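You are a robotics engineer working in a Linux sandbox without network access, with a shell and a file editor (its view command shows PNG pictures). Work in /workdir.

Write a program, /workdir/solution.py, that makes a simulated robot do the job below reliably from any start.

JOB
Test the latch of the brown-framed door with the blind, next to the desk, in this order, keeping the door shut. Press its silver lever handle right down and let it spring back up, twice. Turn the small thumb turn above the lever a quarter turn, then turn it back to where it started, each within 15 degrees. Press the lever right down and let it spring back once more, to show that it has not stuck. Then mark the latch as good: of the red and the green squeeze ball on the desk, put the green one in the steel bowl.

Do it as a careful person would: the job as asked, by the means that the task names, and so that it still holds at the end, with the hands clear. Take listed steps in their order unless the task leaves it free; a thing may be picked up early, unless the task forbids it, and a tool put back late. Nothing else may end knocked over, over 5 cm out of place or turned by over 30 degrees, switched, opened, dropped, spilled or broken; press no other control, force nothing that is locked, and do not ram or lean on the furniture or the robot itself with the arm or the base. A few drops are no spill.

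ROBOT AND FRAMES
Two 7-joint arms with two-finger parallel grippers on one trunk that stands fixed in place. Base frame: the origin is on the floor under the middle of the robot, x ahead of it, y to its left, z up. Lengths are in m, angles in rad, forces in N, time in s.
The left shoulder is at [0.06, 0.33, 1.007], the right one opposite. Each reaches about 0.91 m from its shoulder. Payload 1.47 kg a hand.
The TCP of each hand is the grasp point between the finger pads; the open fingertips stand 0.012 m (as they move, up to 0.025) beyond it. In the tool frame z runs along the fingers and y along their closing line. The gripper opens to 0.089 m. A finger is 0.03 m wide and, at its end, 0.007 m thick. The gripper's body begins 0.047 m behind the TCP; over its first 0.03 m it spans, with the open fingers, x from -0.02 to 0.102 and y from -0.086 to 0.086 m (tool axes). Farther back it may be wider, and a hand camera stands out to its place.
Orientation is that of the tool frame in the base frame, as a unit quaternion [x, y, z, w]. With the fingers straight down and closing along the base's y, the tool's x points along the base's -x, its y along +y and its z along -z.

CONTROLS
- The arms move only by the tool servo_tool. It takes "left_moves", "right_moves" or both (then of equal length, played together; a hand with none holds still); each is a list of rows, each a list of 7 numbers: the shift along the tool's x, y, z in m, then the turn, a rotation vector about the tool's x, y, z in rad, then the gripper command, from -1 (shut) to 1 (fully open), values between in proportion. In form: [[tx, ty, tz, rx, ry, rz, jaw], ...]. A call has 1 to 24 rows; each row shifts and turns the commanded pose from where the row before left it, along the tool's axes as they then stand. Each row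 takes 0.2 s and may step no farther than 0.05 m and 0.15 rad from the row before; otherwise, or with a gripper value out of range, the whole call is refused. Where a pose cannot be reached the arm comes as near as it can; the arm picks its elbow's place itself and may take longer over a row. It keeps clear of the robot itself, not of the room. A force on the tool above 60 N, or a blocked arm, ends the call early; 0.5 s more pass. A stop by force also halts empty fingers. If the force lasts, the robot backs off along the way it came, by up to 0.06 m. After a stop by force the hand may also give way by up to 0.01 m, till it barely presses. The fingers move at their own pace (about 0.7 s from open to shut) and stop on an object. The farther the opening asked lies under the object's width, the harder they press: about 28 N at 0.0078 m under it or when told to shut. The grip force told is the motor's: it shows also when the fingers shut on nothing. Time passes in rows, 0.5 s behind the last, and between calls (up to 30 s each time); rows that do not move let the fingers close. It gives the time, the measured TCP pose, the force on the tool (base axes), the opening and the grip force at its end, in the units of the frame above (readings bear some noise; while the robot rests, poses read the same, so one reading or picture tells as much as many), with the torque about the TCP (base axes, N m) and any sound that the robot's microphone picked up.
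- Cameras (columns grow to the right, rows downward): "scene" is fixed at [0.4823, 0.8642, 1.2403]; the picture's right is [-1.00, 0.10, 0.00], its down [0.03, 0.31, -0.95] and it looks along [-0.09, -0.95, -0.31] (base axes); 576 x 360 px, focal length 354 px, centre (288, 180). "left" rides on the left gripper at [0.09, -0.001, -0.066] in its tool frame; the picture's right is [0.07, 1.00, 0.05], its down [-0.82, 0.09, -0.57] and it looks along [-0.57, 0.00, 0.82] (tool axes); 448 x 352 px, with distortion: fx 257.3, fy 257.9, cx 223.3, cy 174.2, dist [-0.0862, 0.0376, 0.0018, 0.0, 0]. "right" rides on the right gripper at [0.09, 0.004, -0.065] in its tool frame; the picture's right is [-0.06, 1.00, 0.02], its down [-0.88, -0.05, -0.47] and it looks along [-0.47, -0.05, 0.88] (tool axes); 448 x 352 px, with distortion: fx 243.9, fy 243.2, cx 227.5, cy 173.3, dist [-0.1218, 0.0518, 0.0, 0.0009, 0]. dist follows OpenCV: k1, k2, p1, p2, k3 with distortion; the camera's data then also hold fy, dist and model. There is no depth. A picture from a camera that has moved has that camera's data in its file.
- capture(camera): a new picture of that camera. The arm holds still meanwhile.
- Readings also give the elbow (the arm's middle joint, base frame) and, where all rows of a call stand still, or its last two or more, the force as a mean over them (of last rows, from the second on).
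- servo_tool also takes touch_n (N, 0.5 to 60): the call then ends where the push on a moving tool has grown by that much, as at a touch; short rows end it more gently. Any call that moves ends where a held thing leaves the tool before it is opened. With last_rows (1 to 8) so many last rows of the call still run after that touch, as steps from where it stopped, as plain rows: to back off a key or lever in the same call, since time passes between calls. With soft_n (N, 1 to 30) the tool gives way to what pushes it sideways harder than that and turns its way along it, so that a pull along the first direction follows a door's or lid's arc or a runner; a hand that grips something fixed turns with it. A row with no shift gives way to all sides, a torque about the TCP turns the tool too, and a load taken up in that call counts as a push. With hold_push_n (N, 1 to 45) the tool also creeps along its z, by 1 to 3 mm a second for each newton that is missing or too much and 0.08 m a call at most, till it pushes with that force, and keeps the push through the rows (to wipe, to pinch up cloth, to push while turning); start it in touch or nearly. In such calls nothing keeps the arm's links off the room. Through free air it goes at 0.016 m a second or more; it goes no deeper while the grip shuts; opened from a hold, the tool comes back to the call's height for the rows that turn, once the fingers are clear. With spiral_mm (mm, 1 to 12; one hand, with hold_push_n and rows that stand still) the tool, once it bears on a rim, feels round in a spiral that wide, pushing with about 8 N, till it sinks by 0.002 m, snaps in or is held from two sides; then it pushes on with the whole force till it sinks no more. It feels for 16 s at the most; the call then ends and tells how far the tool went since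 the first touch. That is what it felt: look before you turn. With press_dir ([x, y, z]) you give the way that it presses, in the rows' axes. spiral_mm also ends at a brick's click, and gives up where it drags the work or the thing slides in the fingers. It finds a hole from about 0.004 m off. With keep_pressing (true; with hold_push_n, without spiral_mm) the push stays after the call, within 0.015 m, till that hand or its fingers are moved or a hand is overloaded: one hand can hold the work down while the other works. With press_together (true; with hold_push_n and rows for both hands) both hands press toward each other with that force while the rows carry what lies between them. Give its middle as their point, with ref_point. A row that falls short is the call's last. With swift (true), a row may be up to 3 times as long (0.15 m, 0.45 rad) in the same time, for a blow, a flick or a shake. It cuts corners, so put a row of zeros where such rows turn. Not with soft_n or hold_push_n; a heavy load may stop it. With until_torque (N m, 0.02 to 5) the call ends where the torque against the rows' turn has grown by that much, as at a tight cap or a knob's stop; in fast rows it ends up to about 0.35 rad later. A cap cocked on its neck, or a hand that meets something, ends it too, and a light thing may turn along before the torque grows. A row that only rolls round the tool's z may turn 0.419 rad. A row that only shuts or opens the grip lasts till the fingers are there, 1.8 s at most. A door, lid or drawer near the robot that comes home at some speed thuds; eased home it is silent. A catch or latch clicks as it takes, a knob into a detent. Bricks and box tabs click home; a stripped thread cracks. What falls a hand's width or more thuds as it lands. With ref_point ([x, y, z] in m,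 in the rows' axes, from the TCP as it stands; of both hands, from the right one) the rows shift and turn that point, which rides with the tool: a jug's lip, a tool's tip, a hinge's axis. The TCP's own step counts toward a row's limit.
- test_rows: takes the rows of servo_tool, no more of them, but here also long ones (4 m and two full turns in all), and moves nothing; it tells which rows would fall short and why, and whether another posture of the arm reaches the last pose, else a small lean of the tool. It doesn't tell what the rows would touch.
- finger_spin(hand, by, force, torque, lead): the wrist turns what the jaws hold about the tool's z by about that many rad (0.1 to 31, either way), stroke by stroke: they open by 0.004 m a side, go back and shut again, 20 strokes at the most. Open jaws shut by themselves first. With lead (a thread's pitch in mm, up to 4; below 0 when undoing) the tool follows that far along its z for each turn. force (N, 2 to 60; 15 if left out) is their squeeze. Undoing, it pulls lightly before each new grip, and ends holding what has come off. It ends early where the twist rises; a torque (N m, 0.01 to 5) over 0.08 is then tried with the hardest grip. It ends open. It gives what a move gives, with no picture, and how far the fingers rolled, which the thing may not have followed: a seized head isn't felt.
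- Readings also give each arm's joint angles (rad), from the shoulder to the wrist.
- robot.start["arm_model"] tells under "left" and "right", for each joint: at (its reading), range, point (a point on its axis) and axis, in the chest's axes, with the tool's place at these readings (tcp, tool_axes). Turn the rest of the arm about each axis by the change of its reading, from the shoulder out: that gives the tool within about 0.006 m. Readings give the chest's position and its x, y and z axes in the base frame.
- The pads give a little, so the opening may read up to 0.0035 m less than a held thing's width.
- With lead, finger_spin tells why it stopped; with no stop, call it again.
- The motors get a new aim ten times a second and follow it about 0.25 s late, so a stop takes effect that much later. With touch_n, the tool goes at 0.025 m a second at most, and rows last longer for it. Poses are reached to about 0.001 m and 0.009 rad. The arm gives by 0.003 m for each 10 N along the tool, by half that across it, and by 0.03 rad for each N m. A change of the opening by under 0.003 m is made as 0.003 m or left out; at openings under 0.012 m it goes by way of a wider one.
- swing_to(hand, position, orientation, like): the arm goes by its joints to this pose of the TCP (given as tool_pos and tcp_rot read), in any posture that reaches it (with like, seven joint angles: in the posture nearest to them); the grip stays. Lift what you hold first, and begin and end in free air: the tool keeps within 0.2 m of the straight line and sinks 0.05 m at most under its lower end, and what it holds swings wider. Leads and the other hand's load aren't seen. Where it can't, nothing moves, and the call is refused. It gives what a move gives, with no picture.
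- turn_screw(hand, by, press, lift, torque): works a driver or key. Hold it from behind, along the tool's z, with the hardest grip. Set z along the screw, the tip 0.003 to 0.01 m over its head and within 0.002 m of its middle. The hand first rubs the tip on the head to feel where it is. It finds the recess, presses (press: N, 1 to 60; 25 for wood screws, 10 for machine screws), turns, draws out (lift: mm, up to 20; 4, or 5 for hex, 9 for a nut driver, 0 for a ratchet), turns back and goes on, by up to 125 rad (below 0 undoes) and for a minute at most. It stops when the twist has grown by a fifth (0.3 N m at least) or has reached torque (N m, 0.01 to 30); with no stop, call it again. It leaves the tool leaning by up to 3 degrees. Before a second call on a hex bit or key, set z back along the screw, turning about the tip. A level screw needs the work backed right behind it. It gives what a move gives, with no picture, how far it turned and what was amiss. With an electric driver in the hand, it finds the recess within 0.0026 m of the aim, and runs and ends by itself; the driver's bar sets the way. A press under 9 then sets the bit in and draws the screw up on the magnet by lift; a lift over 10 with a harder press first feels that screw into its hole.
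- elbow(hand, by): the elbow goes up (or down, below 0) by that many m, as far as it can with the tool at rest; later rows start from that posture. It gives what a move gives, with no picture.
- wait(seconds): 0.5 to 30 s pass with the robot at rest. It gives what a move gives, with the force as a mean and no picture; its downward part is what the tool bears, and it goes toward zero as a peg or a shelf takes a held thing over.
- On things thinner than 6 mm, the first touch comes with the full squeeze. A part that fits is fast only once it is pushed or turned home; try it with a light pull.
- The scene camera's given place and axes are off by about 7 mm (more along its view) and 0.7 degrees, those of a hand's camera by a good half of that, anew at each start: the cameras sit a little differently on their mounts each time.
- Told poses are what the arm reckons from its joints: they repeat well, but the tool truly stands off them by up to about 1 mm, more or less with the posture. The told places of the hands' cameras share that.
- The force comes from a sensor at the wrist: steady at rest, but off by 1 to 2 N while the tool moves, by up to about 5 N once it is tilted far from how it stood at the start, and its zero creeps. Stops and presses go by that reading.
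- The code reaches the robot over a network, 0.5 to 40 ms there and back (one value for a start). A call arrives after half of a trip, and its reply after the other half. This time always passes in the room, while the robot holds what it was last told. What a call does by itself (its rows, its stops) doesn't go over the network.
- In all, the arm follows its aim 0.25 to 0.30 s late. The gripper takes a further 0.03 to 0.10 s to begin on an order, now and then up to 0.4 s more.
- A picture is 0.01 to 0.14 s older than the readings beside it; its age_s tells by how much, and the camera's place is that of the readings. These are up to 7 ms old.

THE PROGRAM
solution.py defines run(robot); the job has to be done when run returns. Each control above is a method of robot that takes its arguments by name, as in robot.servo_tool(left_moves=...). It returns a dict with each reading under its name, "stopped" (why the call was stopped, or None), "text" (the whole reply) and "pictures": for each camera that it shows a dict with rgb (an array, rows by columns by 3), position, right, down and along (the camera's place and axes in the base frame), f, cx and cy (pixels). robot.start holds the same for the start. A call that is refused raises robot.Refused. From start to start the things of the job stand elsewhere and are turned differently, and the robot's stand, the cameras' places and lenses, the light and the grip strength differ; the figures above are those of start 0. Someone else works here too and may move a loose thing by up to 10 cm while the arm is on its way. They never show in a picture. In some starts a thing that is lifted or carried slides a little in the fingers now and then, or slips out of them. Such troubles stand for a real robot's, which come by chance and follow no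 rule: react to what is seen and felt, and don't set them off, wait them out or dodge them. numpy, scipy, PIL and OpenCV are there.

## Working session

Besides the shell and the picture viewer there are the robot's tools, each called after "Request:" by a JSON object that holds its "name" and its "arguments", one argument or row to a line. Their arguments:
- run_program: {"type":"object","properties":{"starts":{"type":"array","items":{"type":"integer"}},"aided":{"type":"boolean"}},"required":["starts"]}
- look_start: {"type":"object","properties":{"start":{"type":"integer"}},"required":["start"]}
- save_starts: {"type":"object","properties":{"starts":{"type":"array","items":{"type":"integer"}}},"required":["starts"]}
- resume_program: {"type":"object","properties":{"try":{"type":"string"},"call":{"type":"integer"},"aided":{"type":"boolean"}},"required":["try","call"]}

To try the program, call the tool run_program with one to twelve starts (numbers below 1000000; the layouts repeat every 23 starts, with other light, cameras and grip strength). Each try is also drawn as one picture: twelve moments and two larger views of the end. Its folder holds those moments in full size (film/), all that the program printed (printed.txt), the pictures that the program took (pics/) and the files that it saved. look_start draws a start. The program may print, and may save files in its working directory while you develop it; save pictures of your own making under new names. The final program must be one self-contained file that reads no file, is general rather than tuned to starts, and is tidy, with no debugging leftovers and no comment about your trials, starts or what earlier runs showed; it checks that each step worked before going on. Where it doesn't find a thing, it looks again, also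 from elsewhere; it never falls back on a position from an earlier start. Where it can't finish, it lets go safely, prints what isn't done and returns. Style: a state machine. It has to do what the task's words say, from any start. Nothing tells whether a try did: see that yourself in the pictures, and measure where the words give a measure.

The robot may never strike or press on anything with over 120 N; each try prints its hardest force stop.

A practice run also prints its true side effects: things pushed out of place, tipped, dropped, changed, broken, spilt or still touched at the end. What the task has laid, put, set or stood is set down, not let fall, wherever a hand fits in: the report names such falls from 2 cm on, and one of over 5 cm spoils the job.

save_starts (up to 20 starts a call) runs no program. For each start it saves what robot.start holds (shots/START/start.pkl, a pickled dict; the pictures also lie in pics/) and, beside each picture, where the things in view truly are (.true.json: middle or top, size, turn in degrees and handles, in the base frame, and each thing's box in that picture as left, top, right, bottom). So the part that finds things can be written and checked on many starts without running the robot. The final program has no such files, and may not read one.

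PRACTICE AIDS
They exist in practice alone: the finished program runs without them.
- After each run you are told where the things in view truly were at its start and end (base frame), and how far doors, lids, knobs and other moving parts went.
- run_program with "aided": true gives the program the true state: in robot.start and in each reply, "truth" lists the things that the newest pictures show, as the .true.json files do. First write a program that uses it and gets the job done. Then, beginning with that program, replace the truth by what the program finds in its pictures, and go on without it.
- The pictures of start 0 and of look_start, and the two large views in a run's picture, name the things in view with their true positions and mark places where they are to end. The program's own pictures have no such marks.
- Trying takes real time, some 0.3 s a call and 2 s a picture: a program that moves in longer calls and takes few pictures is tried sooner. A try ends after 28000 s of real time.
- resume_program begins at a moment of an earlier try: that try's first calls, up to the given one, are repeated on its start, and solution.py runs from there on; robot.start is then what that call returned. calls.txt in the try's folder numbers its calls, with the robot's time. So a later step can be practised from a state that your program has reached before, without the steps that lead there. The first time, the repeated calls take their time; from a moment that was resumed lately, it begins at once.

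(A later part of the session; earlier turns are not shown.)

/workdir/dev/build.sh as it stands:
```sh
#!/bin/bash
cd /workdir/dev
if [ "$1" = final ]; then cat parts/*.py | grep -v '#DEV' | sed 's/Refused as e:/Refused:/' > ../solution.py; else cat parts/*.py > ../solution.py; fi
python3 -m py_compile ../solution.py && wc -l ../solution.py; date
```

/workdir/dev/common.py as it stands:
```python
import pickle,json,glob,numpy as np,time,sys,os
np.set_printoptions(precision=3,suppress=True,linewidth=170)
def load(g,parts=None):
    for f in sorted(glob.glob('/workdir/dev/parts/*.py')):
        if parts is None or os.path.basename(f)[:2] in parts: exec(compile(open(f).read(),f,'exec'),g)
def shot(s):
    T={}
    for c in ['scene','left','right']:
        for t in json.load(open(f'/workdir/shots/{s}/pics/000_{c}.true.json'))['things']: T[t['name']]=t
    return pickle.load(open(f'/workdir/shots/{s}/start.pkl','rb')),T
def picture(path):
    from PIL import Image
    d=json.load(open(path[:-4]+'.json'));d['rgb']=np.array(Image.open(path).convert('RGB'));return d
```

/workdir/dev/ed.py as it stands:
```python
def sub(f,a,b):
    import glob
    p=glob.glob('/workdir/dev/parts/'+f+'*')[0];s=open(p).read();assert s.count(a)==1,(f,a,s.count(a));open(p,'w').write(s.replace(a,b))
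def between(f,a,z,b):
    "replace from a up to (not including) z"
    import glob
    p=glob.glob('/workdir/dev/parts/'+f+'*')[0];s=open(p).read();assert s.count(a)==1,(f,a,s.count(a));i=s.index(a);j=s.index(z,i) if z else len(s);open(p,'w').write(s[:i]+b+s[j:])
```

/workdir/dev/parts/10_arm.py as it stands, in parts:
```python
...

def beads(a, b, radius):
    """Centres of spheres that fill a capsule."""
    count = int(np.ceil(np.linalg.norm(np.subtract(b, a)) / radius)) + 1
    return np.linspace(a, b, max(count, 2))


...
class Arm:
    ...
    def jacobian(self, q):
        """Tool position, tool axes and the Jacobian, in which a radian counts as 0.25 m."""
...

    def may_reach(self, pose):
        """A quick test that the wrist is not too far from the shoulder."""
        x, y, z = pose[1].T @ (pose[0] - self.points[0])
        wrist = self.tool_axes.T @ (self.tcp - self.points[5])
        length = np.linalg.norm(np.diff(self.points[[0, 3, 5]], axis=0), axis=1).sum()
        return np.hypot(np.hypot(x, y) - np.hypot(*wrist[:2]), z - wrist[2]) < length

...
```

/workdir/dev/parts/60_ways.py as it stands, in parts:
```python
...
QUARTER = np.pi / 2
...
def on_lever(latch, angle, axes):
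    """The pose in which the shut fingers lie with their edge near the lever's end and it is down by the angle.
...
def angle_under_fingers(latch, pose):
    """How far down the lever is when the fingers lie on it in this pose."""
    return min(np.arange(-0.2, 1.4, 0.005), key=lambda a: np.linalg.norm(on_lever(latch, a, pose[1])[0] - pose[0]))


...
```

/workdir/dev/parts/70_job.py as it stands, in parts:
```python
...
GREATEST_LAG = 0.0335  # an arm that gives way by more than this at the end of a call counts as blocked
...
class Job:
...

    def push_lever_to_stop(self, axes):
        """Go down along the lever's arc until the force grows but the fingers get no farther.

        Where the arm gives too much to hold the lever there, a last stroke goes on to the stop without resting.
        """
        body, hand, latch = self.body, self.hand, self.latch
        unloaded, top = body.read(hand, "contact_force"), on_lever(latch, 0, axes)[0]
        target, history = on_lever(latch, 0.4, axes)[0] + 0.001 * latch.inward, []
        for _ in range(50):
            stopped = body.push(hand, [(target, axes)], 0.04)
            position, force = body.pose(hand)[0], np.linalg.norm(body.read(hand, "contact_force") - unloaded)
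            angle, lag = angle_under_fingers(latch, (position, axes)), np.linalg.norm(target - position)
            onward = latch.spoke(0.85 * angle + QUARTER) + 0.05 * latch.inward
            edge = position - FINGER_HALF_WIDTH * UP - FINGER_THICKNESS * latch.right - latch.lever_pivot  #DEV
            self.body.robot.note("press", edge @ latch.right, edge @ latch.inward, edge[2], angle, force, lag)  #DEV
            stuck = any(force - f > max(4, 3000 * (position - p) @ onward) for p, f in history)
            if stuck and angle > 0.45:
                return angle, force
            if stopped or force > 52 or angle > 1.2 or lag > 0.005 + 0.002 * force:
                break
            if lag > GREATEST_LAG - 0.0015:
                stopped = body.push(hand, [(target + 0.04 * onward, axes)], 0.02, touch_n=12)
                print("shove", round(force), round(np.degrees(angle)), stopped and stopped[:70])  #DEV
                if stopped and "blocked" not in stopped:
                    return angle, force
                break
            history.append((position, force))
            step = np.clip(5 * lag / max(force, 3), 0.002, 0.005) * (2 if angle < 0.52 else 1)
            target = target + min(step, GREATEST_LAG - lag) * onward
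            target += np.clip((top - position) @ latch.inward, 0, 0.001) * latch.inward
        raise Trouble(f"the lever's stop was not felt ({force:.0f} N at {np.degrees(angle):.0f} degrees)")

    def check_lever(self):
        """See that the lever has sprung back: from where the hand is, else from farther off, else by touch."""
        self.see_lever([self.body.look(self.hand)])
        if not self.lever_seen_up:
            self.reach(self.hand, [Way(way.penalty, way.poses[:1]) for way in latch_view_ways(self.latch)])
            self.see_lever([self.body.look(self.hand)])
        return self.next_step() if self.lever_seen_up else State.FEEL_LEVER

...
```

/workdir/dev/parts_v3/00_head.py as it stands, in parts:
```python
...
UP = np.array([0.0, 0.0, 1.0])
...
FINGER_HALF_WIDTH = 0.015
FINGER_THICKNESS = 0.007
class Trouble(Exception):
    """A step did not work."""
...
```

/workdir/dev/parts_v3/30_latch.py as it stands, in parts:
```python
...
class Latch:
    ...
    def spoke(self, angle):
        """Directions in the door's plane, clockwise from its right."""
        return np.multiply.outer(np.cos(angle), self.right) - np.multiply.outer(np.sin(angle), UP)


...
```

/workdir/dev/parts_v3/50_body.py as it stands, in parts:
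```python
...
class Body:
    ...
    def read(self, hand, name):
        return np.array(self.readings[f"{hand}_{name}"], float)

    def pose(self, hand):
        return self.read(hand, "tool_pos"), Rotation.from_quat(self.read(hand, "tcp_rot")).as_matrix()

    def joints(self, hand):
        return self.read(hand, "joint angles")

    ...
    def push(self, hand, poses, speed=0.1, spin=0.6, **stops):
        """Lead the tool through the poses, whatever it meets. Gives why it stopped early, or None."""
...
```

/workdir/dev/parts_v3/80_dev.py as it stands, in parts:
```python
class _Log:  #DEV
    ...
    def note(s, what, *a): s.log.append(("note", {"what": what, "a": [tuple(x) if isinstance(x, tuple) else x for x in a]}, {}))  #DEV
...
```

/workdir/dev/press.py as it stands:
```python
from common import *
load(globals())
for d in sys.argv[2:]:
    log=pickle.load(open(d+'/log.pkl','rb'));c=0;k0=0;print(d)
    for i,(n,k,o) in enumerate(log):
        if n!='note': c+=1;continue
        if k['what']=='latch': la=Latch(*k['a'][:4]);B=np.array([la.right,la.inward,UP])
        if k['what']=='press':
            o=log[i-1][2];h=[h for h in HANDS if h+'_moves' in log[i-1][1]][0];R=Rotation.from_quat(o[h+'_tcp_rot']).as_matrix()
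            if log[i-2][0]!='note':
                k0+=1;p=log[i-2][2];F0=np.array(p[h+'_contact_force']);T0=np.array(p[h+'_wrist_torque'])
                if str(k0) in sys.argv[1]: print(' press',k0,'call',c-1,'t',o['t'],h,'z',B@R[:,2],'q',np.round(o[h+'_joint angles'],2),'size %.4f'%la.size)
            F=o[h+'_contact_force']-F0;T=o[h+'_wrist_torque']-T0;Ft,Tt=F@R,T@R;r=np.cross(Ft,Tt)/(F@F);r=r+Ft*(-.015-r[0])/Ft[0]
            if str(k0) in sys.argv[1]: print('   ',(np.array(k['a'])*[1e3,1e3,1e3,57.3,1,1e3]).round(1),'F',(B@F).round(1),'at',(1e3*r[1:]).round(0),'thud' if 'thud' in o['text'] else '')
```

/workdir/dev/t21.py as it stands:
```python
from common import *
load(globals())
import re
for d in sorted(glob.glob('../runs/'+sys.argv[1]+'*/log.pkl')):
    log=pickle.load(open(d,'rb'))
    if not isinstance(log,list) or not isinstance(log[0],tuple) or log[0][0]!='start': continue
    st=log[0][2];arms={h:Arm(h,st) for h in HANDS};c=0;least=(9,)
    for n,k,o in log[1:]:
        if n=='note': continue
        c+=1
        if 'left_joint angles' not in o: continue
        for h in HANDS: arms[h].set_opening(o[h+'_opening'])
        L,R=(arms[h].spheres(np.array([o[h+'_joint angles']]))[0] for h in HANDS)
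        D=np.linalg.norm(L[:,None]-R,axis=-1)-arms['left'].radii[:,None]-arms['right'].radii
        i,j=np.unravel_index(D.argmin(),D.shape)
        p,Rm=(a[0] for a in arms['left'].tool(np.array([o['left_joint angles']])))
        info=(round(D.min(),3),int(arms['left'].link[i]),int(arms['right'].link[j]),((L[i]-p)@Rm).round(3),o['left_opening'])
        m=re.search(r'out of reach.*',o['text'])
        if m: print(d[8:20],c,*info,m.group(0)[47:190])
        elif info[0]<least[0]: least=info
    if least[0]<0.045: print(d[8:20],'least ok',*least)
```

Request:
{"name": "run_program", "arguments": {
  "starts": [36,39,23,26,28,29]
}}

```text
start 36: the program ran to its end; ended at 223 s after 151 calls; force stops 0; side effects: none; picture: runs/023_start36/film.png
truly, at the start (base frame, m): courtyard door lever middle [0.31, -0.482, 1.196], turned to -0.0 degrees (shut 0.0, open 40.0); courtyard door thumb turn middle [0.401, -0.479, 1.272], turned to -0.0 degrees (shut 0.0, open 90.0); green squeeze ball middle [0.359, 0.227, 0.909]; steel finger bath bowl middle [0.466, 0.107, 0.909], turned 122.0 degrees; red squeeze ball middle [0.483, 0.345, 0.909]
truly, at the end (base frame, m): courtyard door lever middle [0.31, -0.482, 1.196], turned to -0.0 degrees (shut 0.0, open 40.0); courtyard door thumb turn middle [0.401, -0.479, 1.272], turned to -0.0 degrees (shut 0.0, open 90.0); green squeeze ball middle [0.469, 0.109, 0.914]; steel finger bath bowl middle [0.466, 0.107, 0.909], turned 122.0 degrees; red squeeze ball middle [0.483, 0.345, 0.909]; courtyard door middle [0.14, -0.734, 1.301], turned to 0.0 degrees (shut 0.0, open 80.0)
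truly, parts that move: courtyard door lever turns from 0 (shut) to 40 (open) degrees: -0 at the start, -0 to 38.6 on the way, -0 at the end; courtyard door thumb turn turns from 0 (shut) to 90 (open) degrees: -0 at the start, -0 to 89.9 on the way, -0 at the end; courtyard door turns from 0 (shut) to 80 (open) degrees: 0 at the start, 0 to 0.2 on the way, 0 at the end; right desk drawer slides from 0 (shut) to 359 (open) mm: -0 at the start, -0 to -0 on the way, -0 at the end
rough Thing(centre=array([ 0.3635042 , -0.48123584,  1.27706801]), size=np.float64(0.07832334364508)) -45.75
Thumb turn at [ 0.3641 -0.4857  1.2708]; the door faces -46.0 degrees.
The lever is seen level (1 degrees).
The thumb turn is seen at 0 degrees.
felt 0.0041
shove 33 39 stopped in row 5 (left hand): the force on the tool changed by as much
First press of the lever: stop felt, after 39 degrees and 33 N.
The lever is seen level (0 degrees).
shove 32 36 stopped in row 6 (left hand): the force on the tool changed by as much
Second press of the lever: stop felt, after 36 degrees and 32 N.
The lever is seen level (1 degrees).
touch 0.0015561205122691362
Quarter turn of the thumb turn: turned by 90 degrees.
The thumb turn is seen at 0 degrees.
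Turning the thumb turn back: seen 0 degrees from where it started.
shove 31 35 stopped in row 7 (left hand): the force on the tool changed by as much
Last press of the lever: stop felt, after 35 degrees and 31 N.
The lever is seen level (0 degrees).
Green ball at [0.356 0.228 0.911], bowl's rim at [0.463 0.108 0.942].
grip 0.0533 3.2
lowered 0.0038
The ball lies 14 mm from the middle of the bowl.
Done: the latch is tested and the green ball lies in the bowl.

start 39: the program ran to its end; ended at 261 s after 184 calls; force stops 0; side effects: none; picture: runs/023_start39/film.png
truly, at the start (base frame, m): courtyard door lever middle [0.283, -0.402, 1.014], turned to -0.0 degrees (shut 0.0, open 40.0); courtyard door thumb turn middle [0.362, -0.401, 1.078], turned to -0.0 degrees (shut 0.0, open 90.0); green squeeze ball middle [0.336, 0.212, 0.771]; steel finger bath bowl middle [0.5, 0.17, 0.768], turned 34.0 degrees; courtyard door middle [0.132, -0.618, 1.103], turned to 0.0 degrees (shut 0.0, open 80.0)
truly, at the end (base frame, m): courtyard door lever middle [0.283, -0.402, 1.014], turned to -0.0 degrees (shut 0.0, open 40.0); courtyard door thumb turn middle [0.362, -0.401, 1.078], turned to -0.0 degrees (shut 0.0, open 90.0); green squeeze ball middle [0.504, 0.168, 0.775]; steel finger bath bowl middle [0.5, 0.17, 0.768], turned 34.0 degrees; red squeeze ball middle [0.445, 0.313, 0.771]; courtyard door middle [0.132, -0.618, 1.103], turned to 0.0 degrees (shut 0.0, open 80.0)
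truly, parts that move: courtyard door lever turns from 0 (shut) to 40 (open) degrees: -0 at the start, -0 to 40 on the way, -0 at the end; courtyard door thumb turn turns from 0 (shut) to 90 (open) degrees: -0 at the start, -0 to 89 on the way, -0 at the end; courtyard door turns from 0 (shut) to 80 (open) degrees: 0 at the start, 0 to 0 on the way, 0 at the end; right desk drawer slides from 0 (shut) to 312 (open) mm: 0 at the start, 0 to 0 on the way, 0 at the end; laptop lid turns from 0 (shut) to 115 (open) degrees: -0 at the start, -0 to -0 on the way, -0 at the end
rough Thing(centre=array([ 0.33900898, -0.4076737 ,  1.07680957]), size=np.float64(0.06590216775953175)) -47.5
Thumb turn at [ 0.3357 -0.4088  1.0783]; the door faces -47.4 degrees.
The lever is seen level (1 degrees).
The thumb turn is seen at -1 degrees.
felt 0.0007
shove 34 40 stopped in row 5 (left hand): the force on the tool changed by as much
First press of the lever: stop felt, after 40 degrees and 34 N.
The lever is seen level (0 degrees).
shove 34 40 stopped in row 5 (left hand): the force on the tool changed by as much
Second press of the lever: stop felt, after 40 degrees and 34 N.
The lever is seen level (-2 degrees).
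touch 0.0003181622711767415
Quarter turn of the thumb turn: turned by 89 degrees.
The thumb turn is seen at 0 degrees.
Turning the thumb turn back: seen 1 degrees from where it started.
shove 33 40 stopped in row 5 (left hand): the force on the tool changed by as much
Last press of the lever: stop felt, after 40 degrees and 33 N.
The lever is seen level (-2 degrees).
Green ball at [0.338 0.211 0.758], bowl's rim at [0.505 0.168 0.783].
grip 0.0449 3.5
lowered 0.0002
The ball lies 1 mm from the middle of the bowl.
Done: the latch is tested and the green ball lies in the bowl.

start 23: the program ran to its end; ended at 215 s after 159 calls; force stops 0; side effects: none; picture: runs/023_start23/film.png
truly, at the start (base frame, m): courtyard door lever middle [0.388, -0.416, 1.016], turned to -0.0 degrees (shut 0.0, open 40.0); courtyard door thumb turn middle [0.467, -0.41, 1.081], turned to -0.0 degrees (shut 0.0, open 90.0); green squeeze ball middle [0.402, 0.204, 0.775]; steel finger bath bowl middle [0.607, 0.221, 0.774], turned 76.0 degrees; courtyard door middle [0.249, -0.643, 1.106], turned to 0.0 degrees (shut 0.0, open 80.0)
truly, at the end (base frame, m): courtyard door lever middle [0.388, -0.416, 1.016], turned to -0.0 degrees (shut 0.0, open 40.0); courtyard door thumb turn middle [0.467, -0.41, 1.081], turned to 0.1 degrees (shut 0.0, open 90.0); green squeeze ball middle [0.619, 0.219, 0.779]; steel finger bath bowl middle [0.611, 0.222, 0.774], turned 79.0 degrees; red squeeze ball middle [0.505, 0.313, 0.775]; right desk drawer middle [0.565, 0.347, 0.67], slid to 0.0 (shut 0.0, open 0.314); courtyard door middle [0.249, -0.643, 1.106], turned to 0.0 degrees (shut 0.0, open 80.0); laptop lid middle [0.76, 0.562, 0.762], turned to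 -0.0 degrees (shut 0.0, open 115.0); laptop middle [0.76, 0.562, 0.752], turned -149.0 degrees
truly, parts that move: courtyard door lever turns from 0 (shut) to 40 (open) degrees: -0 at the start, -0 to 37.3 on the way, -0 at the end; courtyard door thumb turn turns from 0 (shut) to 90 (open) degrees: -0 at the start, -0 to 90 on the way, 0.1 at the end; courtyard door turns from 0 (shut) to 80 (open) degrees: 0 at the start, 0 to 0 on the way, 0 at the end; right desk drawer slides from 0 (shut) to 314 (open) mm: 0 at the start, 0 to 0 on the way, 0 at the end; laptop lid turns from 0 (shut) to 115 (open) degrees: -0 at the start, -0 to -0 on the way, -0 at the end
rough Thing(centre=array([ 0.44045575, -0.42115382,  1.07712541]), size=np.float64(0.06890149243547992)) -43.75
Thumb turn at [ 0.4377 -0.4158  1.081 ]; the door faces -44.3 degrees.
The lever is seen level (0 degrees).
The thumb turn is seen at 0 degrees.
felt 0.0051
shove 27 37 stopped in row 8 (left hand): the force on the tool changed by as much
First press of the lever: stop felt, after 37 degrees and 27 N.
The lever is seen level (0 degrees).
shove 29 38 stopped in row 7 (left hand): the force on the tool changed by as much
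Second press of the lever: stop felt, after 38 degrees and 29 N.
The lever is seen level (0 degrees).
touch 0.0005708693205765964
Quarter turn of the thumb turn: turned by 90 degrees.
The thumb turn is seen at 0 degrees.
Turning the thumb turn back: seen 0 degrees from where it started.
shove 28 39 stopped in row 7 (left hand): the force on the tool changed by as much
Last press of the lever: stop felt, after 39 degrees and 28 N.
The lever is seen level (0 degrees).
Green ball at [0.403 0.201 0.766], bowl's rim at [0.616 0.22  0.788].
grip 0.045 3.3
lowered 0.0023
The ball lies 12 mm from the middle of the bowl.
Done: the latch is tested and the green ball lies in the bowl.

start 26: the program ran to its end; ended at 225 s after 164 calls; force stops 0; side effects: none; picture: runs/023_start26/film.png
truly, at the start (base frame, m): courtyard door lever middle [0.386, -0.321, 0.939], turned to -0.0 degrees (shut 0.0, open 40.0); courtyard door thumb turn middle [0.465, -0.309, 1.0], turned to -0.0 degrees (shut 0.0, open 90.0); green squeeze ball middle [0.345, 0.305, 0.716]; steel finger bath bowl middle [0.448, 0.251, 0.711], turned -112.0 degrees; courtyard door middle [0.268, -0.562, 1.023], turned to 0.0 degrees (shut 0.0, open 80.0)
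truly, at the end (base frame, m): courtyard door lever middle [0.386, -0.321, 0.939], turned to -0.0 degrees (shut 0.0, open 40.0); green squeeze ball middle [0.451, 0.248, 0.72]; steel finger bath bowl middle [0.448, 0.251, 0.711], turned -112.0 degrees; red squeeze ball middle [0.439, 0.423, 0.716]; right desk drawer middle [0.496, 0.463, 0.616], slid to -0.0 (shut 0.0, open 0.317); courtyard door middle [0.268, -0.562, 1.023], turned to -0.0 degrees (shut 0.0, open 80.0)
truly, parts that move: courtyard door lever turns from 0 (shut) to 40 (open) degrees: -0 at the start, -0 to 40 on the way, -0 at the end; courtyard door thumb turn turns from 0 (shut) to 90 (open) degrees: -0 at the start, -0 to 90 on the way, -0 at the end; courtyard door turns from 0 (shut) to 80 (open) degrees: 0 at the start, 0 to 0 on the way, -0 at the end; right desk drawer slides from 0 (shut) to 317 (open) mm: -0 at the start, -0 to -0 on the way, -0 at the end
rough Thing(centre=array([ 0.44997579, -0.34800181,  0.98254206]), size=np.float64(0.06619441428898867)) -38.5
replan
Thumb turn at [ 0.4403 -0.3192  0.9998]; the door faces -38.6 degrees.
The lever is seen level (2 degrees).
The thumb turn is seen at 0 degrees.
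felt 0.0006
First press of the lever: stop felt, after 41 degrees and 36 N.
The lever is seen level (1 degrees).
Second press of the lever: stop felt, after 41 degrees and 37 N.
The lever is seen level (1 degrees).
touch 0.0008159062082215154
Quarter turn of the thumb turn: turned by 90 degrees.
The thumb turn is seen at 1 degrees.
Turning the thumb turn back: seen 1 degrees from where it started.
Last press of the lever: stop felt, after 41 degrees and 36 N.
The lever is seen level (1 degrees).
Green ball at [0.346 0.306 0.707], bowl's rim at [0.452 0.252 0.724].
grip 0.0465 3.3
lowered -0.0002
The ball lies 10 mm from the middle of the bowl.
Done: the latch is tested and the green ball lies in the bowl.

start 28: the program ran to its end; ended at 227 s after 160 calls; force stops 0; side effects: none; picture: runs/023_start28/film.png
truly, at the start (base frame, m): courtyard door lever middle [0.293, -0.424, 1.165], turned to -0.0 degrees (shut 0.0, open 40.0); courtyard door thumb turn middle [0.383, -0.423, 1.239], turned to -0.0 degrees (shut 0.0, open 90.0); green squeeze ball middle [0.359, 0.271, 0.889]; steel finger bath bowl middle [0.56, 0.014, 0.886], turned -120.0 degrees; red squeeze ball middle [0.483, 0.384, 0.889]; courtyard door middle [0.12, -0.666, 1.267], turned to 0.0 degrees (shut 0.0, open 80.0)
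truly, at the end (base frame, m): courtyard door lever middle [0.293, -0.424, 1.165], turned to -0.0 degrees (shut 0.0, open 40.0); courtyard door thumb turn middle [0.383, -0.423, 1.239], turned to 0.1 degrees (shut 0.0, open 90.0); green squeeze ball middle [0.559, 0.025, 0.893]; steel finger bath bowl middle [0.56, 0.014, 0.886], turned -120.0 degrees; courtyard door middle [0.12, -0.666, 1.267], turned to -0.0 degrees (shut 0.0, open 80.0); red squeeze ball middle [0.483, 0.384, 0.889]
truly, parts that move: courtyard door lever turns from 0 (shut) to 40 (open) degrees: -0 at the start, -0 to 40 on the way, -0 at the end; courtyard door thumb turn turns from 0 (shut) to 90 (open) degrees: -0 at the start, -0 to 89.7 on the way, 0.1 at the end; courtyard door turns from 0 (shut) to 80 (open) degrees: 0 at the start, 0 to 0.1 on the way, -0 at the end; right desk drawer slides from 0 (shut) to 353 (open) mm: 0 at the start, 0 to 0 on the way, 0 at the end
rough Thing(centre=array([ 0.35138368, -0.43172095,  1.241322  ]), size=np.float64(0.07922464603095612)) -47.5
Thumb turn at [ 0.354  -0.4302  1.2372]; the door faces -48.3 degrees.
The lever is seen level (1 degrees).
The thumb turn is seen at 0 degrees.
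felt 0.0016
shove 30 40 stopped in row 5 (left hand): the force on the tool changed by as much
First press of the lever: stop felt, after 40 degrees and 30 N.
The lever is seen level (2 degrees).
shove 30 40 stopped in row 5 (left hand): the force on the tool changed by as much
Second press of the lever: stop felt, after 40 degrees and 30 N.
The lever is seen level (0 degrees).
touch -0.0005201057013198969
Quarter turn of the thumb turn: turned by 90 degrees.
The thumb turn is seen at 1 degrees.
Turning the thumb turn back: seen 1 degrees from where it started.
shove 31 40 stopped in row 5 (left hand): the force on the tool changed by as much
Last press of the lever: stop felt, after 40 degrees and 31 N.
The lever is seen level (1 degrees).
Green ball at [0.36  0.273 0.905], bowl's rim at [0.555 0.022 0.924].
grip 0.0487 4.5
lowered 0.0044
The ball lies 10 mm from the middle of the bowl.
Done: the latch is tested and the green ball lies in the bowl.

start 29: the program ran to its end; ended at 219 s after 150 calls; force stops 0; side effects: none; picture: runs/023_start29/film.png
truly, at the start (base frame, m): courtyard door lever middle [0.313, -0.453, 1.127], turned to -0.0 degrees (shut 0.0, open 40.0); courtyard door thumb turn middle [0.401, -0.449, 1.198], turned to -0.0 degrees (shut 0.0, open 90.0); green squeeze ball middle [0.348, 0.232, 0.858]; steel finger bath bowl middle [0.532, 0.208, 0.854], turned 13.0 degrees; red squeeze ball middle [0.465, 0.348, 0.858]
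truly, at the end (base frame, m): courtyard door lever middle [0.313, -0.453, 1.127], turned to -0.0 degrees (shut 0.0, open 40.0); courtyard door thumb turn middle [0.401, -0.449, 1.198], turned to 0.0 degrees (shut 0.0, open 90.0); green squeeze ball middle [0.539, 0.207, 0.862]; steel finger bath bowl middle [0.532, 0.208, 0.854], turned 13.0 degrees; red squeeze ball middle [0.465, 0.348, 0.858]; right desk drawer middle [0.532, 0.384, 0.742], slid to 0.0 (shut 0.0, open 0.347); courtyard door middle [0.153, -0.698, 1.226], turned to -0.0 degrees (shut 0.0, open 80.0)
truly, parts that move: courtyard door lever turns from 0 (shut) to 40 (open) degrees: -0 at the start, -0 to 40 on the way, -0 at the end; courtyard door thumb turn turns from 0 (shut) to 90 (open) degrees: -0 at the start, -0 to 89.9 on the way, 0 at the end; courtyard door turns from 0 (shut) to 80 (open) degrees: 0 at the start, 0 to 0 on the way, -0 at the end; right desk drawer slides from 0 (shut) to 347 (open) mm: 0 at the start, 0 to 0 on the way, 0 at the end
rough Thing(centre=array([ 0.37571552, -0.45797286,  1.19594191]), size=np.float64(0.07285631384306954)) -44.75
Thumb turn at [ 0.3694 -0.4571  1.1995]; the door faces -45.3 degrees.
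The lever is seen level (0 degrees).
The thumb turn is seen at 0 degrees.
felt 0.0014
First press of the lever: stop felt, after 40 degrees and 15 N.
The lever is seen level (1 degrees).
Second press of the lever: stop felt, after 40 degrees and 14 N.
The lever is seen level (0 degrees).
touch 0.0008862547887777813
Quarter turn of the thumb turn: turned by 90 degrees.
The thumb turn is seen at 0 degrees.
Turning the thumb turn back: seen 0 degrees from where it started.
Last press of the lever: stop felt, after 41 degrees and 14 N.
The lever is seen level (1 degrees).
Green ball at [0.354 0.229 0.845], bowl's rim at [0.543 0.206 0.87 ].
grip 0.0529 2.9
lowered 0.0007
The ball lies 16 mm from the middle of the bowl.
Done: the latch is tested and the green ball lies in the bowl.
```

```bash
cd /workdir/dev; export OMP_NUM_THREADS=1 OPENBLAS_NUM_THREADS=1; python3 press.py 3 ../runs/023_start36 ; python3 press.py 1 ../runs/023_start23; python3 ana.py 0 ../runs/023*; python3 t21.py 023
```

```text
../runs/023_start36
 press 3 call 99 t 146.2 left z [0.413 0.91  0.022] q [ 1.1   0.98  0.58  0.7  -2.22  0.24  1.76] size 0.0771
    [104.5 -14.4 -22.1  15.8  14.   15. ] F [ 2.7 -1.8 13.6] at [-3.  6.] 
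    [102.9 -13.8 -30.2  20.1  15.9  16.7] F [ 4.3 -0.7 15.3] at [-5.  5.] 
    [100.7 -13.7 -36.2  23.2  18.   20.4] F [ 3.  -4.4 17.2] at [-4.  6.] 
    [ 97.8 -13.9 -43.7  27.5  20.5  22.6] F [ 3.3 -5.7 19.4] at [-3.  4.] 
    [ 95.2 -13.8 -49.8  30.9  23.7  26. ] F [ 4.4 -7.2 22.1] at [-6.  2.] 
    [ 94.  -13.9 -52.8  32.4  25.2  27.8] F [ 5.1 -8.  23.4] at [-10.   2.] 
    [ 92.6 -14.1 -55.9  34.1  26.9  29.6] F [  5.1 -10.4  24.3] at [-11.   5.] 
    [ 91.7 -13.9 -57.4  35.   29.3  31.9] F [  4.4 -13.6  25.6] at [-11.   4.] 
    [ 91.4 -13.9 -57.9  35.2  31.   33.1] F [  4.1 -15.9  26.3] at [-10.   4.] 
../runs/023_start23
 press 1 call 52 t 71.9 left z [0.218 0.976 0.024] q [ 1.14  0.79  0.21  1.31 -2.65  0.65  2.58] size 0.0668
    [ 95.8  -9.7 -16.7  14.   13.2  15.4] F [-0.7 -4.2 12.5] at [-5.  6.] 
    [ 94.5  -9.4 -23.6  18.3  15.5  18.4] F [-0.8 -5.6 14.4] at [-4.  7.] 
    [ 92.9  -9.3 -30.5  22.3  17.2  21.3] F [ 0.4 -5.6 16.3] at [-4.  6.] 
    [ 90.4  -9.2 -38.6  27.2  20.3  22.8] F [ 0.6 -7.1 19. ] at [-4.  5.] 
    [ 87.9  -8.8 -45.1  30.9  22.6  25.7] F [ 1.7 -8.4 20.9] at [-5.  5.] 
    [ 86.9  -8.8 -47.9  32.7  23.8  27.6] F [ 2.7 -7.7 22.4] at [-8.  4.] 
    [ 85.7  -9.1 -50.4  34.4  25.7  29.8] F [ 3.6 -8.5 24. ] at [-10.   2.] 
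    [ 84.5  -8.9 -52.7  35.8  26.8  30.9] F [ 4.  -9.8 24.6] at [-10.   3.] 
    [ 83.9  -8.9 -54.   36.7  27.4  32. ] F [ 4.1 -9.6 25.3] at [-11.   3.] 
/023_start26 MEASURE_LATCH off left [ 1.77  0.06 -0.6   1.98  1.2  -1.17  0.11] D 2.08 dd 0.125 oth 0.189 ease 0.94
/023_start39 PRESS_LEVER off left [ 1.14  0.01 -0.37  2.36 -1.66 -0.8   0.68] D 0.71 dd 0.047 oth 0.160 ease 0.82
023_start39/ least ok 0.044 7 0 [ 0.   -0.   -0.15] 0.0
```

```bash
cd /workdir/dev; cp -r parts parts_v4; cat > e2.py <<'E'
from ed import *
sub('10','''    def may_reach(self, pose):''','''    def give(self, posture, force):
        """About how far the joints let the tool yield to a force."""
        levers = self.jacobian(posture[None])[2][0, :3]
        return JOINT_GIVE * levers @ (force @ levers)

    def may_reach(self, pose):''')
sub('10','''

def beads(''','''JOINT_GIVE = 0.001  # rad for each N m


def beads(''')
between('70','    def push_lever_to_stop','    def check_lever','''    def push_lever_to_stop(self, axes):
        """Go down along the lever's arc until the force grows but the fingers get no farther.

        The push is kept square to the lever and a little into the door, which holds the door shut.
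        Where the arm gives too much to rest at the stop, a last stroke goes on to it.
        """
        body, hand, latch = self.body, self.hand, self.latch
        unloaded = body.read(hand, "contact_force")
        target, history = on_lever(latch, 0.4, axes)[0] + 0.001 * latch.inward, []
        for _ in range(50):
            stopped = body.push(hand, [(target, axes)], 0.04)
            position, load = body.pose(hand)[0], unloaded - body.read(hand, "contact_force")
            angle, lag = angle_under_fingers(latch, (position, axes)), np.linalg.norm(target - position)
            onward = latch.spoke(angle + QUARTER)
            force = load @ onward
            edge = position - FINGER_HALF_WIDTH * UP - FINGER_THICKNESS * latch.right - latch.lever_pivot  #DEV
            self.body.robot.note("press", edge @ latch.right, edge @ latch.inward, edge[2], angle, force, lag)  #DEV
            stuck = any(force - f > max(4, 3000 * (position - p) @ onward) for p, f in history)
            if stuck and angle > 0.45:
                return angle, force
            if stopped or np.linalg.norm(load) > 50 or angle > 1.2 or lag > 0.006 + 0.002 * force:
                break
            if lag > GREATEST_LAG - 0.001:
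                stopped = body.push(hand, [(target + 0.04 * onward, axes)], 0.02, touch_n=12)
                print("shove", round(force), round(np.degrees(angle)), stopped and stopped[:70])  #DEV
                if stopped and "blocked" not in stopped:
                    return angle, force
                break
            history.append((position, force))
            step = np.clip(5 * lag / max(force, 3), 0.002, 0.005) * (2 if angle < 0.52 else 1)
            steering = 0.8 * body.arms[hand].give(body.joints(hand), force * (onward + 0.2 * latch.inward) - load)
            lead = target + step * (onward + 0.03 * latch.inward) + steering - position
            target = position + lead * min(1, GREATEST_LAG / np.linalg.norm(lead))
        raise Trouble(f"the lever's stop was not felt ({force:.0f} N at {np.degrees(angle):.0f} degrees)")

''')
E
python3 e2.py; ./build.sh
```

```text
1558 ../solution.py
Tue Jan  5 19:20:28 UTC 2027
```

Request:
{"name": "run_program", "arguments": {
  "starts": [36,23,30,31]
}}

```text
start 36: the program ran to its end; ended at 238 s after 167 calls; force stops 0; side effects: none; picture: runs/024_start36/film.png
truly, at the start (base frame, m): courtyard door lever middle [0.31, -0.482, 1.196], turned to -0.0 degrees (shut 0.0, open 40.0); courtyard door thumb turn middle [0.401, -0.479, 1.272], turned to -0.0 degrees (shut 0.0, open 90.0); green squeeze ball middle [0.359, 0.227, 0.909]; steel finger bath bowl middle [0.466, 0.107, 0.909], turned 122.0 degrees; red squeeze ball middle [0.483, 0.345, 0.909]
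truly, at the end (base frame, m): courtyard door lever middle [0.31, -0.482, 1.196], turned to -0.0 degrees (shut 0.0, open 40.0); courtyard door thumb turn middle [0.401, -0.479, 1.272], turned to 0.2 degrees (shut 0.0, open 90.0); green squeeze ball middle [0.468, 0.109, 0.914]; steel finger bath bowl middle [0.466, 0.107, 0.909], turned 122.0 degrees; red squeeze ball middle [0.483, 0.345, 0.909]; courtyard door middle [0.14, -0.734, 1.301], turned to -0.0 degrees (shut 0.0, open 80.0)
truly, parts that move: courtyard door lever turns from 0 (shut) to 40 (open) degrees: -0 at the start, -0 to 40 on the way, -0 at the end; courtyard door thumb turn turns from 0 (shut) to 90 (open) degrees: -0 at the start, -0 to 89.6 on the way, 0.2 at the end; courtyard door turns from 0 (shut) to 80 (open) degrees: 0 at the start, 0 to 0.4 on the way, -0 at the end; right desk drawer slides from 0 (shut) to 359 (open) mm: -0 at the start, -0 to -0 on the way, -0 at the end
rough Thing(centre=array([ 0.36255719, -0.4728018 ,  1.27921334]), size=np.float64(0.07913142760143822)) -46.0
Thumb turn at [ 0.3639 -0.4852  1.2711]; the door faces -46.1 degrees.
The lever is seen level (0 degrees).
The thumb turn is seen at 0 degrees.
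felt 0.0042
shove 30 42 stopped in row 5 (left hand): the force on the tool changed by as much
First press of the lever: stop felt, after 42 degrees and 30 N.
The lever is seen level (0 degrees).
shove 30 42 stopped in row 4 (left hand): the force on the tool changed by as much
Second press of the lever: stop felt, after 42 degrees and 30 N.
The lever is seen level (1 degrees).
touch 0.0019245828136806372
Quarter turn of the thumb turn: turned by 90 degrees.
The thumb turn is seen at 1 degrees.
Turning the thumb turn back: seen 1 degrees from where it started.
Last press of the lever: stop felt, after 40 degrees and 34 N.
The lever is seen level (1 degrees).
Green ball at [0.356 0.228 0.911], bowl's rim at [0.463 0.108 0.942].
grip 0.0533 3.9
lowered 0.0028
The ball lies 13 mm from the middle of the bowl.
Done: the latch is tested and the green ball lies in the bowl.

start 23: the program ran to its end; ended at 225 s after 166 calls; force stops 0; side effects: none; picture: runs/024_start23/film.png
truly, at the start (base frame, m): courtyard door lever middle [0.388, -0.416, 1.016], turned to -0.0 degrees (shut 0.0, open 40.0); courtyard door thumb turn middle [0.467, -0.41, 1.081], turned to -0.0 degrees (shut 0.0, open 90.0); green squeeze ball middle [0.402, 0.204, 0.775]; steel finger bath bowl middle [0.607, 0.221, 0.774], turned 76.0 degrees; courtyard door middle [0.249, -0.643, 1.106], turned to 0.0 degrees (shut 0.0, open 80.0)
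truly, at the end (base frame, m): courtyard door lever middle [0.388, -0.416, 1.016], turned to -0.0 degrees (shut 0.0, open 40.0); courtyard door thumb turn middle [0.467, -0.41, 1.081], turned to -0.0 degrees (shut 0.0, open 90.0); green squeeze ball middle [0.618, 0.219, 0.779]; steel finger bath bowl middle [0.611, 0.222, 0.774], turned 78.0 degrees; red squeeze ball middle [0.505, 0.313, 0.775]; right desk drawer middle [0.565, 0.347, 0.67], slid to 0.0 (shut 0.0, open 0.314); courtyard door middle [0.249, -0.643, 1.106], turned to 0.0 degrees (shut 0.0, open 80.0); laptop lid middle [0.76, 0.562, 0.762], turned to -0.0 degrees (shut 0.0, open 115.0); laptop middle [0.76, 0.562, 0.752], turned -149.0 degrees
truly, parts that move: courtyard door lever turns from 0 (shut) to 40 (open) degrees: -0 at the start, -0 to 40 on the way, -0 at the end; courtyard door thumb turn turns from 0 (shut) to 90 (open) degrees: -0 at the start, -0 to 89 on the way, -0 at the end; courtyard door turns from 0 (shut) to 80 (open) degrees: 0 at the start, 0 to 0 on the way, 0 at the end; right desk drawer slides from 0 (shut) to 314 (open) mm: 0 at the start, 0 to 0 on the way, 0 at the end; laptop lid turns from 0 (shut) to 115 (open) degrees: -0 at the start, -0 to -0 on the way, -0 at the end
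rough Thing(centre=array([ 0.43993805, -0.42083694,  1.07868806]), size=np.float64(0.06913766686949235)) -43.75
Thumb turn at [ 0.4377 -0.416   1.0809]; the door faces -43.6 degrees.
The lever is seen level (0 degrees).
The thumb turn is seen at -1 degrees.
felt 0.0043
shove 26 40 stopped in row 6 (left hand): the force on the tool changed by as much
First press of the lever: stop felt, after 40 degrees and 26 N.
The lever is seen level (0 degrees).
shove 27 41 stopped in row 6 (left hand): the force on the tool changed by as much
Second press of the lever: stop felt, after 41 degrees and 27 N.
The lever is seen level (0 degrees).
touch 0.0013287224153516065
Quarter turn of the thumb turn: turned by 89 degrees.
The thumb turn is seen at -1 degrees.
Turning the thumb turn back: seen 0 degrees from where it started.
shove 27 41 stopped in row 5 (left hand): the force on the tool changed by as much
Last press of the lever: stop felt, after 41 degrees and 27 N.
The lever is seen level (-1 degrees).
Green ball at [0.403 0.201 0.766], bowl's rim at [0.616 0.219 0.788].
grip 0.045 3.3
lowered 0.002
The ball lies 14 mm from the middle of the bowl.
Done: the latch is tested and the green ball lies in the bowl.

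start 30: the program ran to its end; ended at 231 s after 178 calls; force stops 0; side effects: none; picture: runs/024_start30/film.png
truly, at the start (base frame, m): courtyard door lever middle [0.567, -0.694, 1.102], turned to -0.0 degrees (shut 0.0, open 40.0); courtyard door thumb turn middle [0.653, -0.68, 1.172], turned to -0.0 degrees (shut 0.0, open 90.0); green squeeze ball middle [0.523, -0.012, 0.841]; steel finger bath bowl middle [0.734, -0.065, 0.835], turned -31.0 degrees
truly, at the end (base frame, m): courtyard door thumb turn middle [0.653, -0.68, 1.172], turned to 0.1 degrees (shut 0.0, open 90.0); green squeeze ball middle [0.74, -0.051, 0.845]; steel finger bath bowl middle [0.734, -0.059, 0.835], turned -28.0 degrees; red squeeze ball middle [0.625, 0.117, 0.841]; right desk drawer middle [0.688, 0.16, 0.726], slid to 0.0 (shut 0.0, open 0.346)
truly, parts that move: courtyard door lever turns from 0 (shut) to 40 (open) degrees: -0 at the start, -0 to 40 on the way, -0 at the end; courtyard door thumb turn turns from 0 (shut) to 90 (open) degrees: -0 at the start, -0 to 90 on the way, 0.1 at the end; courtyard door turns from 0 (shut) to 80 (open) degrees: 0 at the start, 0 to 0 on the way, 0 at the end; right desk drawer slides from 0 (shut) to 346 (open) mm: 0 at the start, 0 to 0 on the way, 0 at the end; laptop lid turns from 0 (shut) to 115 (open) degrees: -0 at the start, -0 to -0 on the way, -0 at the end
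rough Thing(centre=array([ 0.63267538, -0.70725241,  1.17351574]), size=np.float64(0.07528716349877229)) -38.75
Thumb turn at [ 0.6197 -0.6844  1.1733]; the door faces -38.8 degrees.
The lever is seen level (0 degrees).
The thumb turn is seen at 0 degrees.
felt 0.0084
First press of the lever: stop felt, after 41 degrees and 10 N.
The lever is seen level (0 degrees).
Second press of the lever: stop felt, after 41 degrees and 9 N.
The lever is seen level (0 degrees).
touch 0.0019262443137289796
Quarter turn of the thumb turn: turned by 90 degrees.
The thumb turn is seen at 0 degrees.
Turning the thumb turn back: seen 0 degrees from where it started.
Last press of the lever: stop felt, after 41 degrees and 9 N.
The lever is seen level (0 degrees).
Green ball at [ 0.521 -0.013  0.833], bowl's rim at [ 0.741 -0.068  0.849].
grip 0.0503 3.4
lowered 0.0005
The ball lies 6 mm from the middle of the bowl.
Done: the latch is tested and the green ball lies in the bowl.

start 31: the program ran to its end; ended at 209 s after 173 calls; force stops 0; side effects: none; picture: runs/024_start31/film.png
truly, at the start (base frame, m): courtyard door lever middle [0.469, -0.675, 1.124], turned to -0.0 degrees (shut 0.0, open 40.0); courtyard door thumb turn middle [0.557, -0.669, 1.196], turned to -0.0 degrees (shut 0.0, open 90.0); green squeeze ball middle [0.487, 0.011, 0.856]; steel finger bath bowl middle [0.699, -0.106, 0.853], turned 124.0 degrees; courtyard door middle [0.316, -0.925, 1.224], turned to 0.0 degrees (shut 0.0, open 80.0)
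truly, at the end (base frame, m): courtyard door lever middle [0.469, -0.675, 1.124], turned to -0.0 degrees (shut 0.0, open 40.0); courtyard door thumb turn middle [0.557, -0.669, 1.196], turned to -0.0 degrees (shut 0.0, open 90.0); green squeeze ball middle [0.683, -0.096, 0.861]; steel finger bath bowl middle [0.695, -0.103, 0.853], turned 124.0 degrees; courtyard door middle [0.316, -0.925, 1.224], turned to 0.0 degrees (shut 0.0, open 80.0); red squeeze ball middle [0.601, 0.131, 0.856]; right desk drawer middle [0.667, 0.168, 0.739], slid to 0.0 (shut 0.0, open 0.347)
truly, parts that move: courtyard door lever turns from 0 (shut) to 40 (open) degrees: -0 at the start, -0 to 40 on the way, -0 at the end; courtyard door thumb turn turns from 0 (shut) to 90 (open) degrees: -0 at the start, -0 to 90 on the way, -0 at the end; courtyard door turns from 0 (shut) to 80 (open) degrees: 0 at the start, 0 to 0 on the way, 0 at the end; right desk drawer slides from 0 (shut) to 347 (open) mm: 0 at the start, 0 to 0 on the way, 0 at the end
rough Thing(centre=array([ 0.52749482, -0.68168626,  1.1952931 ]), size=np.float64(0.07348308686111948)) -43.5
Thumb turn at [ 0.5284 -0.6794  1.1959]; the door faces -44.0 degrees.
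The lever is seen level (0 degrees).
The thumb turn is seen at 0 degrees.
felt -0.0016
First press of the lever: stop felt, after 41 degrees and 13 N.
The lever is seen level (0 degrees).
Second press of the lever: stop felt, after 41 degrees and 13 N.
The lever is seen level (1 degrees).
touch 0.0017577637457142233
Quarter turn of the thumb turn: turned by 90 degrees.
The thumb turn is seen at 0 degrees.
Turning the thumb turn back: seen 0 degrees from where it started.
Last press of the lever: stop felt, after 41 degrees and 12 N.
The lever is seen level (1 degrees).
Green ball at [0.489 0.01  0.856], bowl's rim at [ 0.697 -0.105  0.884].
grip 0.0504 3.8
lowered 0.001
The ball lies 6 mm from the middle of the bowl.
Done: the latch is tested and the green ball lies in the bowl.
```

```bash
cd /workdir/dev; export OMP_NUM_THREADS=1 OPENBLAS_NUM_THREADS=1; python3 press.py 13 ../runs/024_start36 ; python3 press.py 1 ../runs/024_start23 | tail -7;  python3 press.py 1 ../runs/024_start30 | sed -n '3p;8p;13p;18,40p'; python3 ana.py 0 ../runs/024*
```

```text
../runs/024_start36
 press 1 call 52 t 81.8 left z [0.415 0.91  0.025] q [ 1.65  1.02 -0.66  0.92  0.14 -0.26  0.42] size 0.0768
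    [106.3 -16.3 -21.5  15.5  12.7  15.9] F [ 1.8  0.9 12.7] at [-4. 10.] 
    [104.8 -16.5 -29.   19.2  14.5  19.1] F [ 4.5 -1.  13.8] at [-5. 11.] 
    [102.3 -16.3 -37.3  23.5  16.3  20.9] F [ 6.6 -1.1 14.9] at [-5. 12.] 
    [ 99.3 -16.5 -45.3  27.8  18.2  23.1] F [ 8.2 -0.4 16.3] at [-5. 11.] 
    [ 95.6 -16.3 -53.8  32.4  20.1  24.6] F [10.3  0.1 17.3] at [-8. 12.] 
    [ 93.6 -16.  -57.   34.4  22.3  27. ] F [13.7 -0.2 17.7] at [-11.   7.] 
    [ 91.6 -15.9 -60.4  36.4  23.6  29.5] F [13.9 -1.7 19.1] at [-13.   6.] 
    [ 89.9 -15.9 -63.2  38.1  24.6  30.4] F [15.5 -1.9 19.1] at [-14.   6.] 
    [ 88.4 -16.  -65.7  39.5  25.7  30.8] F [16.9 -0.6 19.3] at [-15.   4.] 
    [ 87.  -16.1 -67.6  40.7  26.4  31.3] F [17.6 -0.  19.7] at [-16.   5.] thud
    [ 86.2 -16.1 -69.   41.5  28.4  32. ] F [20.3  2.6 19.9] at [-18.   3.] 
    [ 86.2 -16.8 -69.   41.5  29.7  33.7] F [22.3  3.4 19.9] at [-16.   3.] 
 press 3 call 118 t 166.1 left z [0.406 0.914 0.016] q [ 0.93  1.1   1.11  0.79 -2.45  0.41  1.52] size 0.0768
    [105.5 -14.7 -23.3  16.3  13.8  13.7] F [ 2.9  0.8 13.5] at [-5. 11.] 
    [103.5 -14.7 -31.9  20.9  16.1  15.5] F [ 5.6  0.3 15.1] at [-4.  6.] 
    [100.7 -14.5 -39.8  24.9  17.7  17.6] F [ 7.  -0.8 16.3] at [-5.  8.] 
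    [ 97.3 -14.5 -47.5  29.2  19.9  20.1] F [ 9.9 -0.8 17.3] at [-4.  8.] 
    [ 94.1 -14.4 -54.5  33.2  23.4  23.3] F [12.6 -0.3 19.7] at [-13.   2.] 
    [ 91.7 -14.4 -58.7  35.5  24.7  25.1] F [14.4 -0.3 20.1] at [-15.   4.] 
    [ 89.  -14.3 -63.   38.1  26.6  26.9] F [16.8 -0.4 20.6] at [-15.   2.] 
    [ 86.4 -14.  -66.8  40.4  28.9  29.1] F [19.3 -0.9 21.5] at [-17.   2.] thud
    [ 86.4 -14.  -66.8  40.4  33.8  33.5] F [23.2  1.2 24.6] at [-17.   1.] 
    [ 87.  -10.2 -44.6  30.9  19.3  25.3] F [ 6.9 -7.4 18.4] at [-5.  6.] 
    [ 85.5 -10.2 -47.7  32.9  20.6  26.3] F [ 8.6 -8.4 19. ] at [-7.  5.] 
    [ 84.7 -10.2 -49.4  34.1  22.2  28.8] F [10.  -8.7 20.1] at [-11.   5.] 
    [ 82.9 -10.5 -52.5  36.1  23.6  29.7] F [12.6 -6.8 20.1] at [-13.   3.] 
    [ 81.3 -10.3 -55.3  38.1  24.8  30.3] F [13.9 -5.9 20.6] at [-13.   3.] 
    [ 80.3 -10.3 -57.   39.3  25.5  31.6] F [15.1 -5.8 20.5] at [-14.   3.] 
    [ 79.7 -10.5 -57.7  39.5  25.8  32.7] F [15.9 -5.2 20.4] at [-14.   3.] thud
    [105.3  -6.3 -35.4  23.2   1.9   0.7] F [ 0.4 -0.8  1.9] at [-14. -15.] 
    [ 98.5  -5.6 -51.8  32.4   2.7   0.3] F [1.6 0.6 2.2] at [-13. -30.] 
    [ 93.5  -5.6 -60.6  37.5   2.5   0.5] F [ 1.6 -1.2  1.9] at [-15.  15.] 
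    [ 90.   -5.6 -66.   40.7   6.8   3.3] F [ 4.1 -2.2  5.4] at [-10.   6.] 
    [ 89.9  -5.6 -66.   41.   10.2   5.8] F [ 6.4 -2.   7.9] at [-10.   4.] 
/024_start30 PICK_BALL off right [-1.42 -1.09  0.88  1.71  1.07  1.35  1.97] D 0.76 dd 0.115 oth 0.239 ease 1.00
/024_start31 PICK_BALL off left [-0.89 -0.74  1.17  1.7   1.34  0.89  1.31] D 0.28 dd 0.043 oth 0.342 ease 1.00
```

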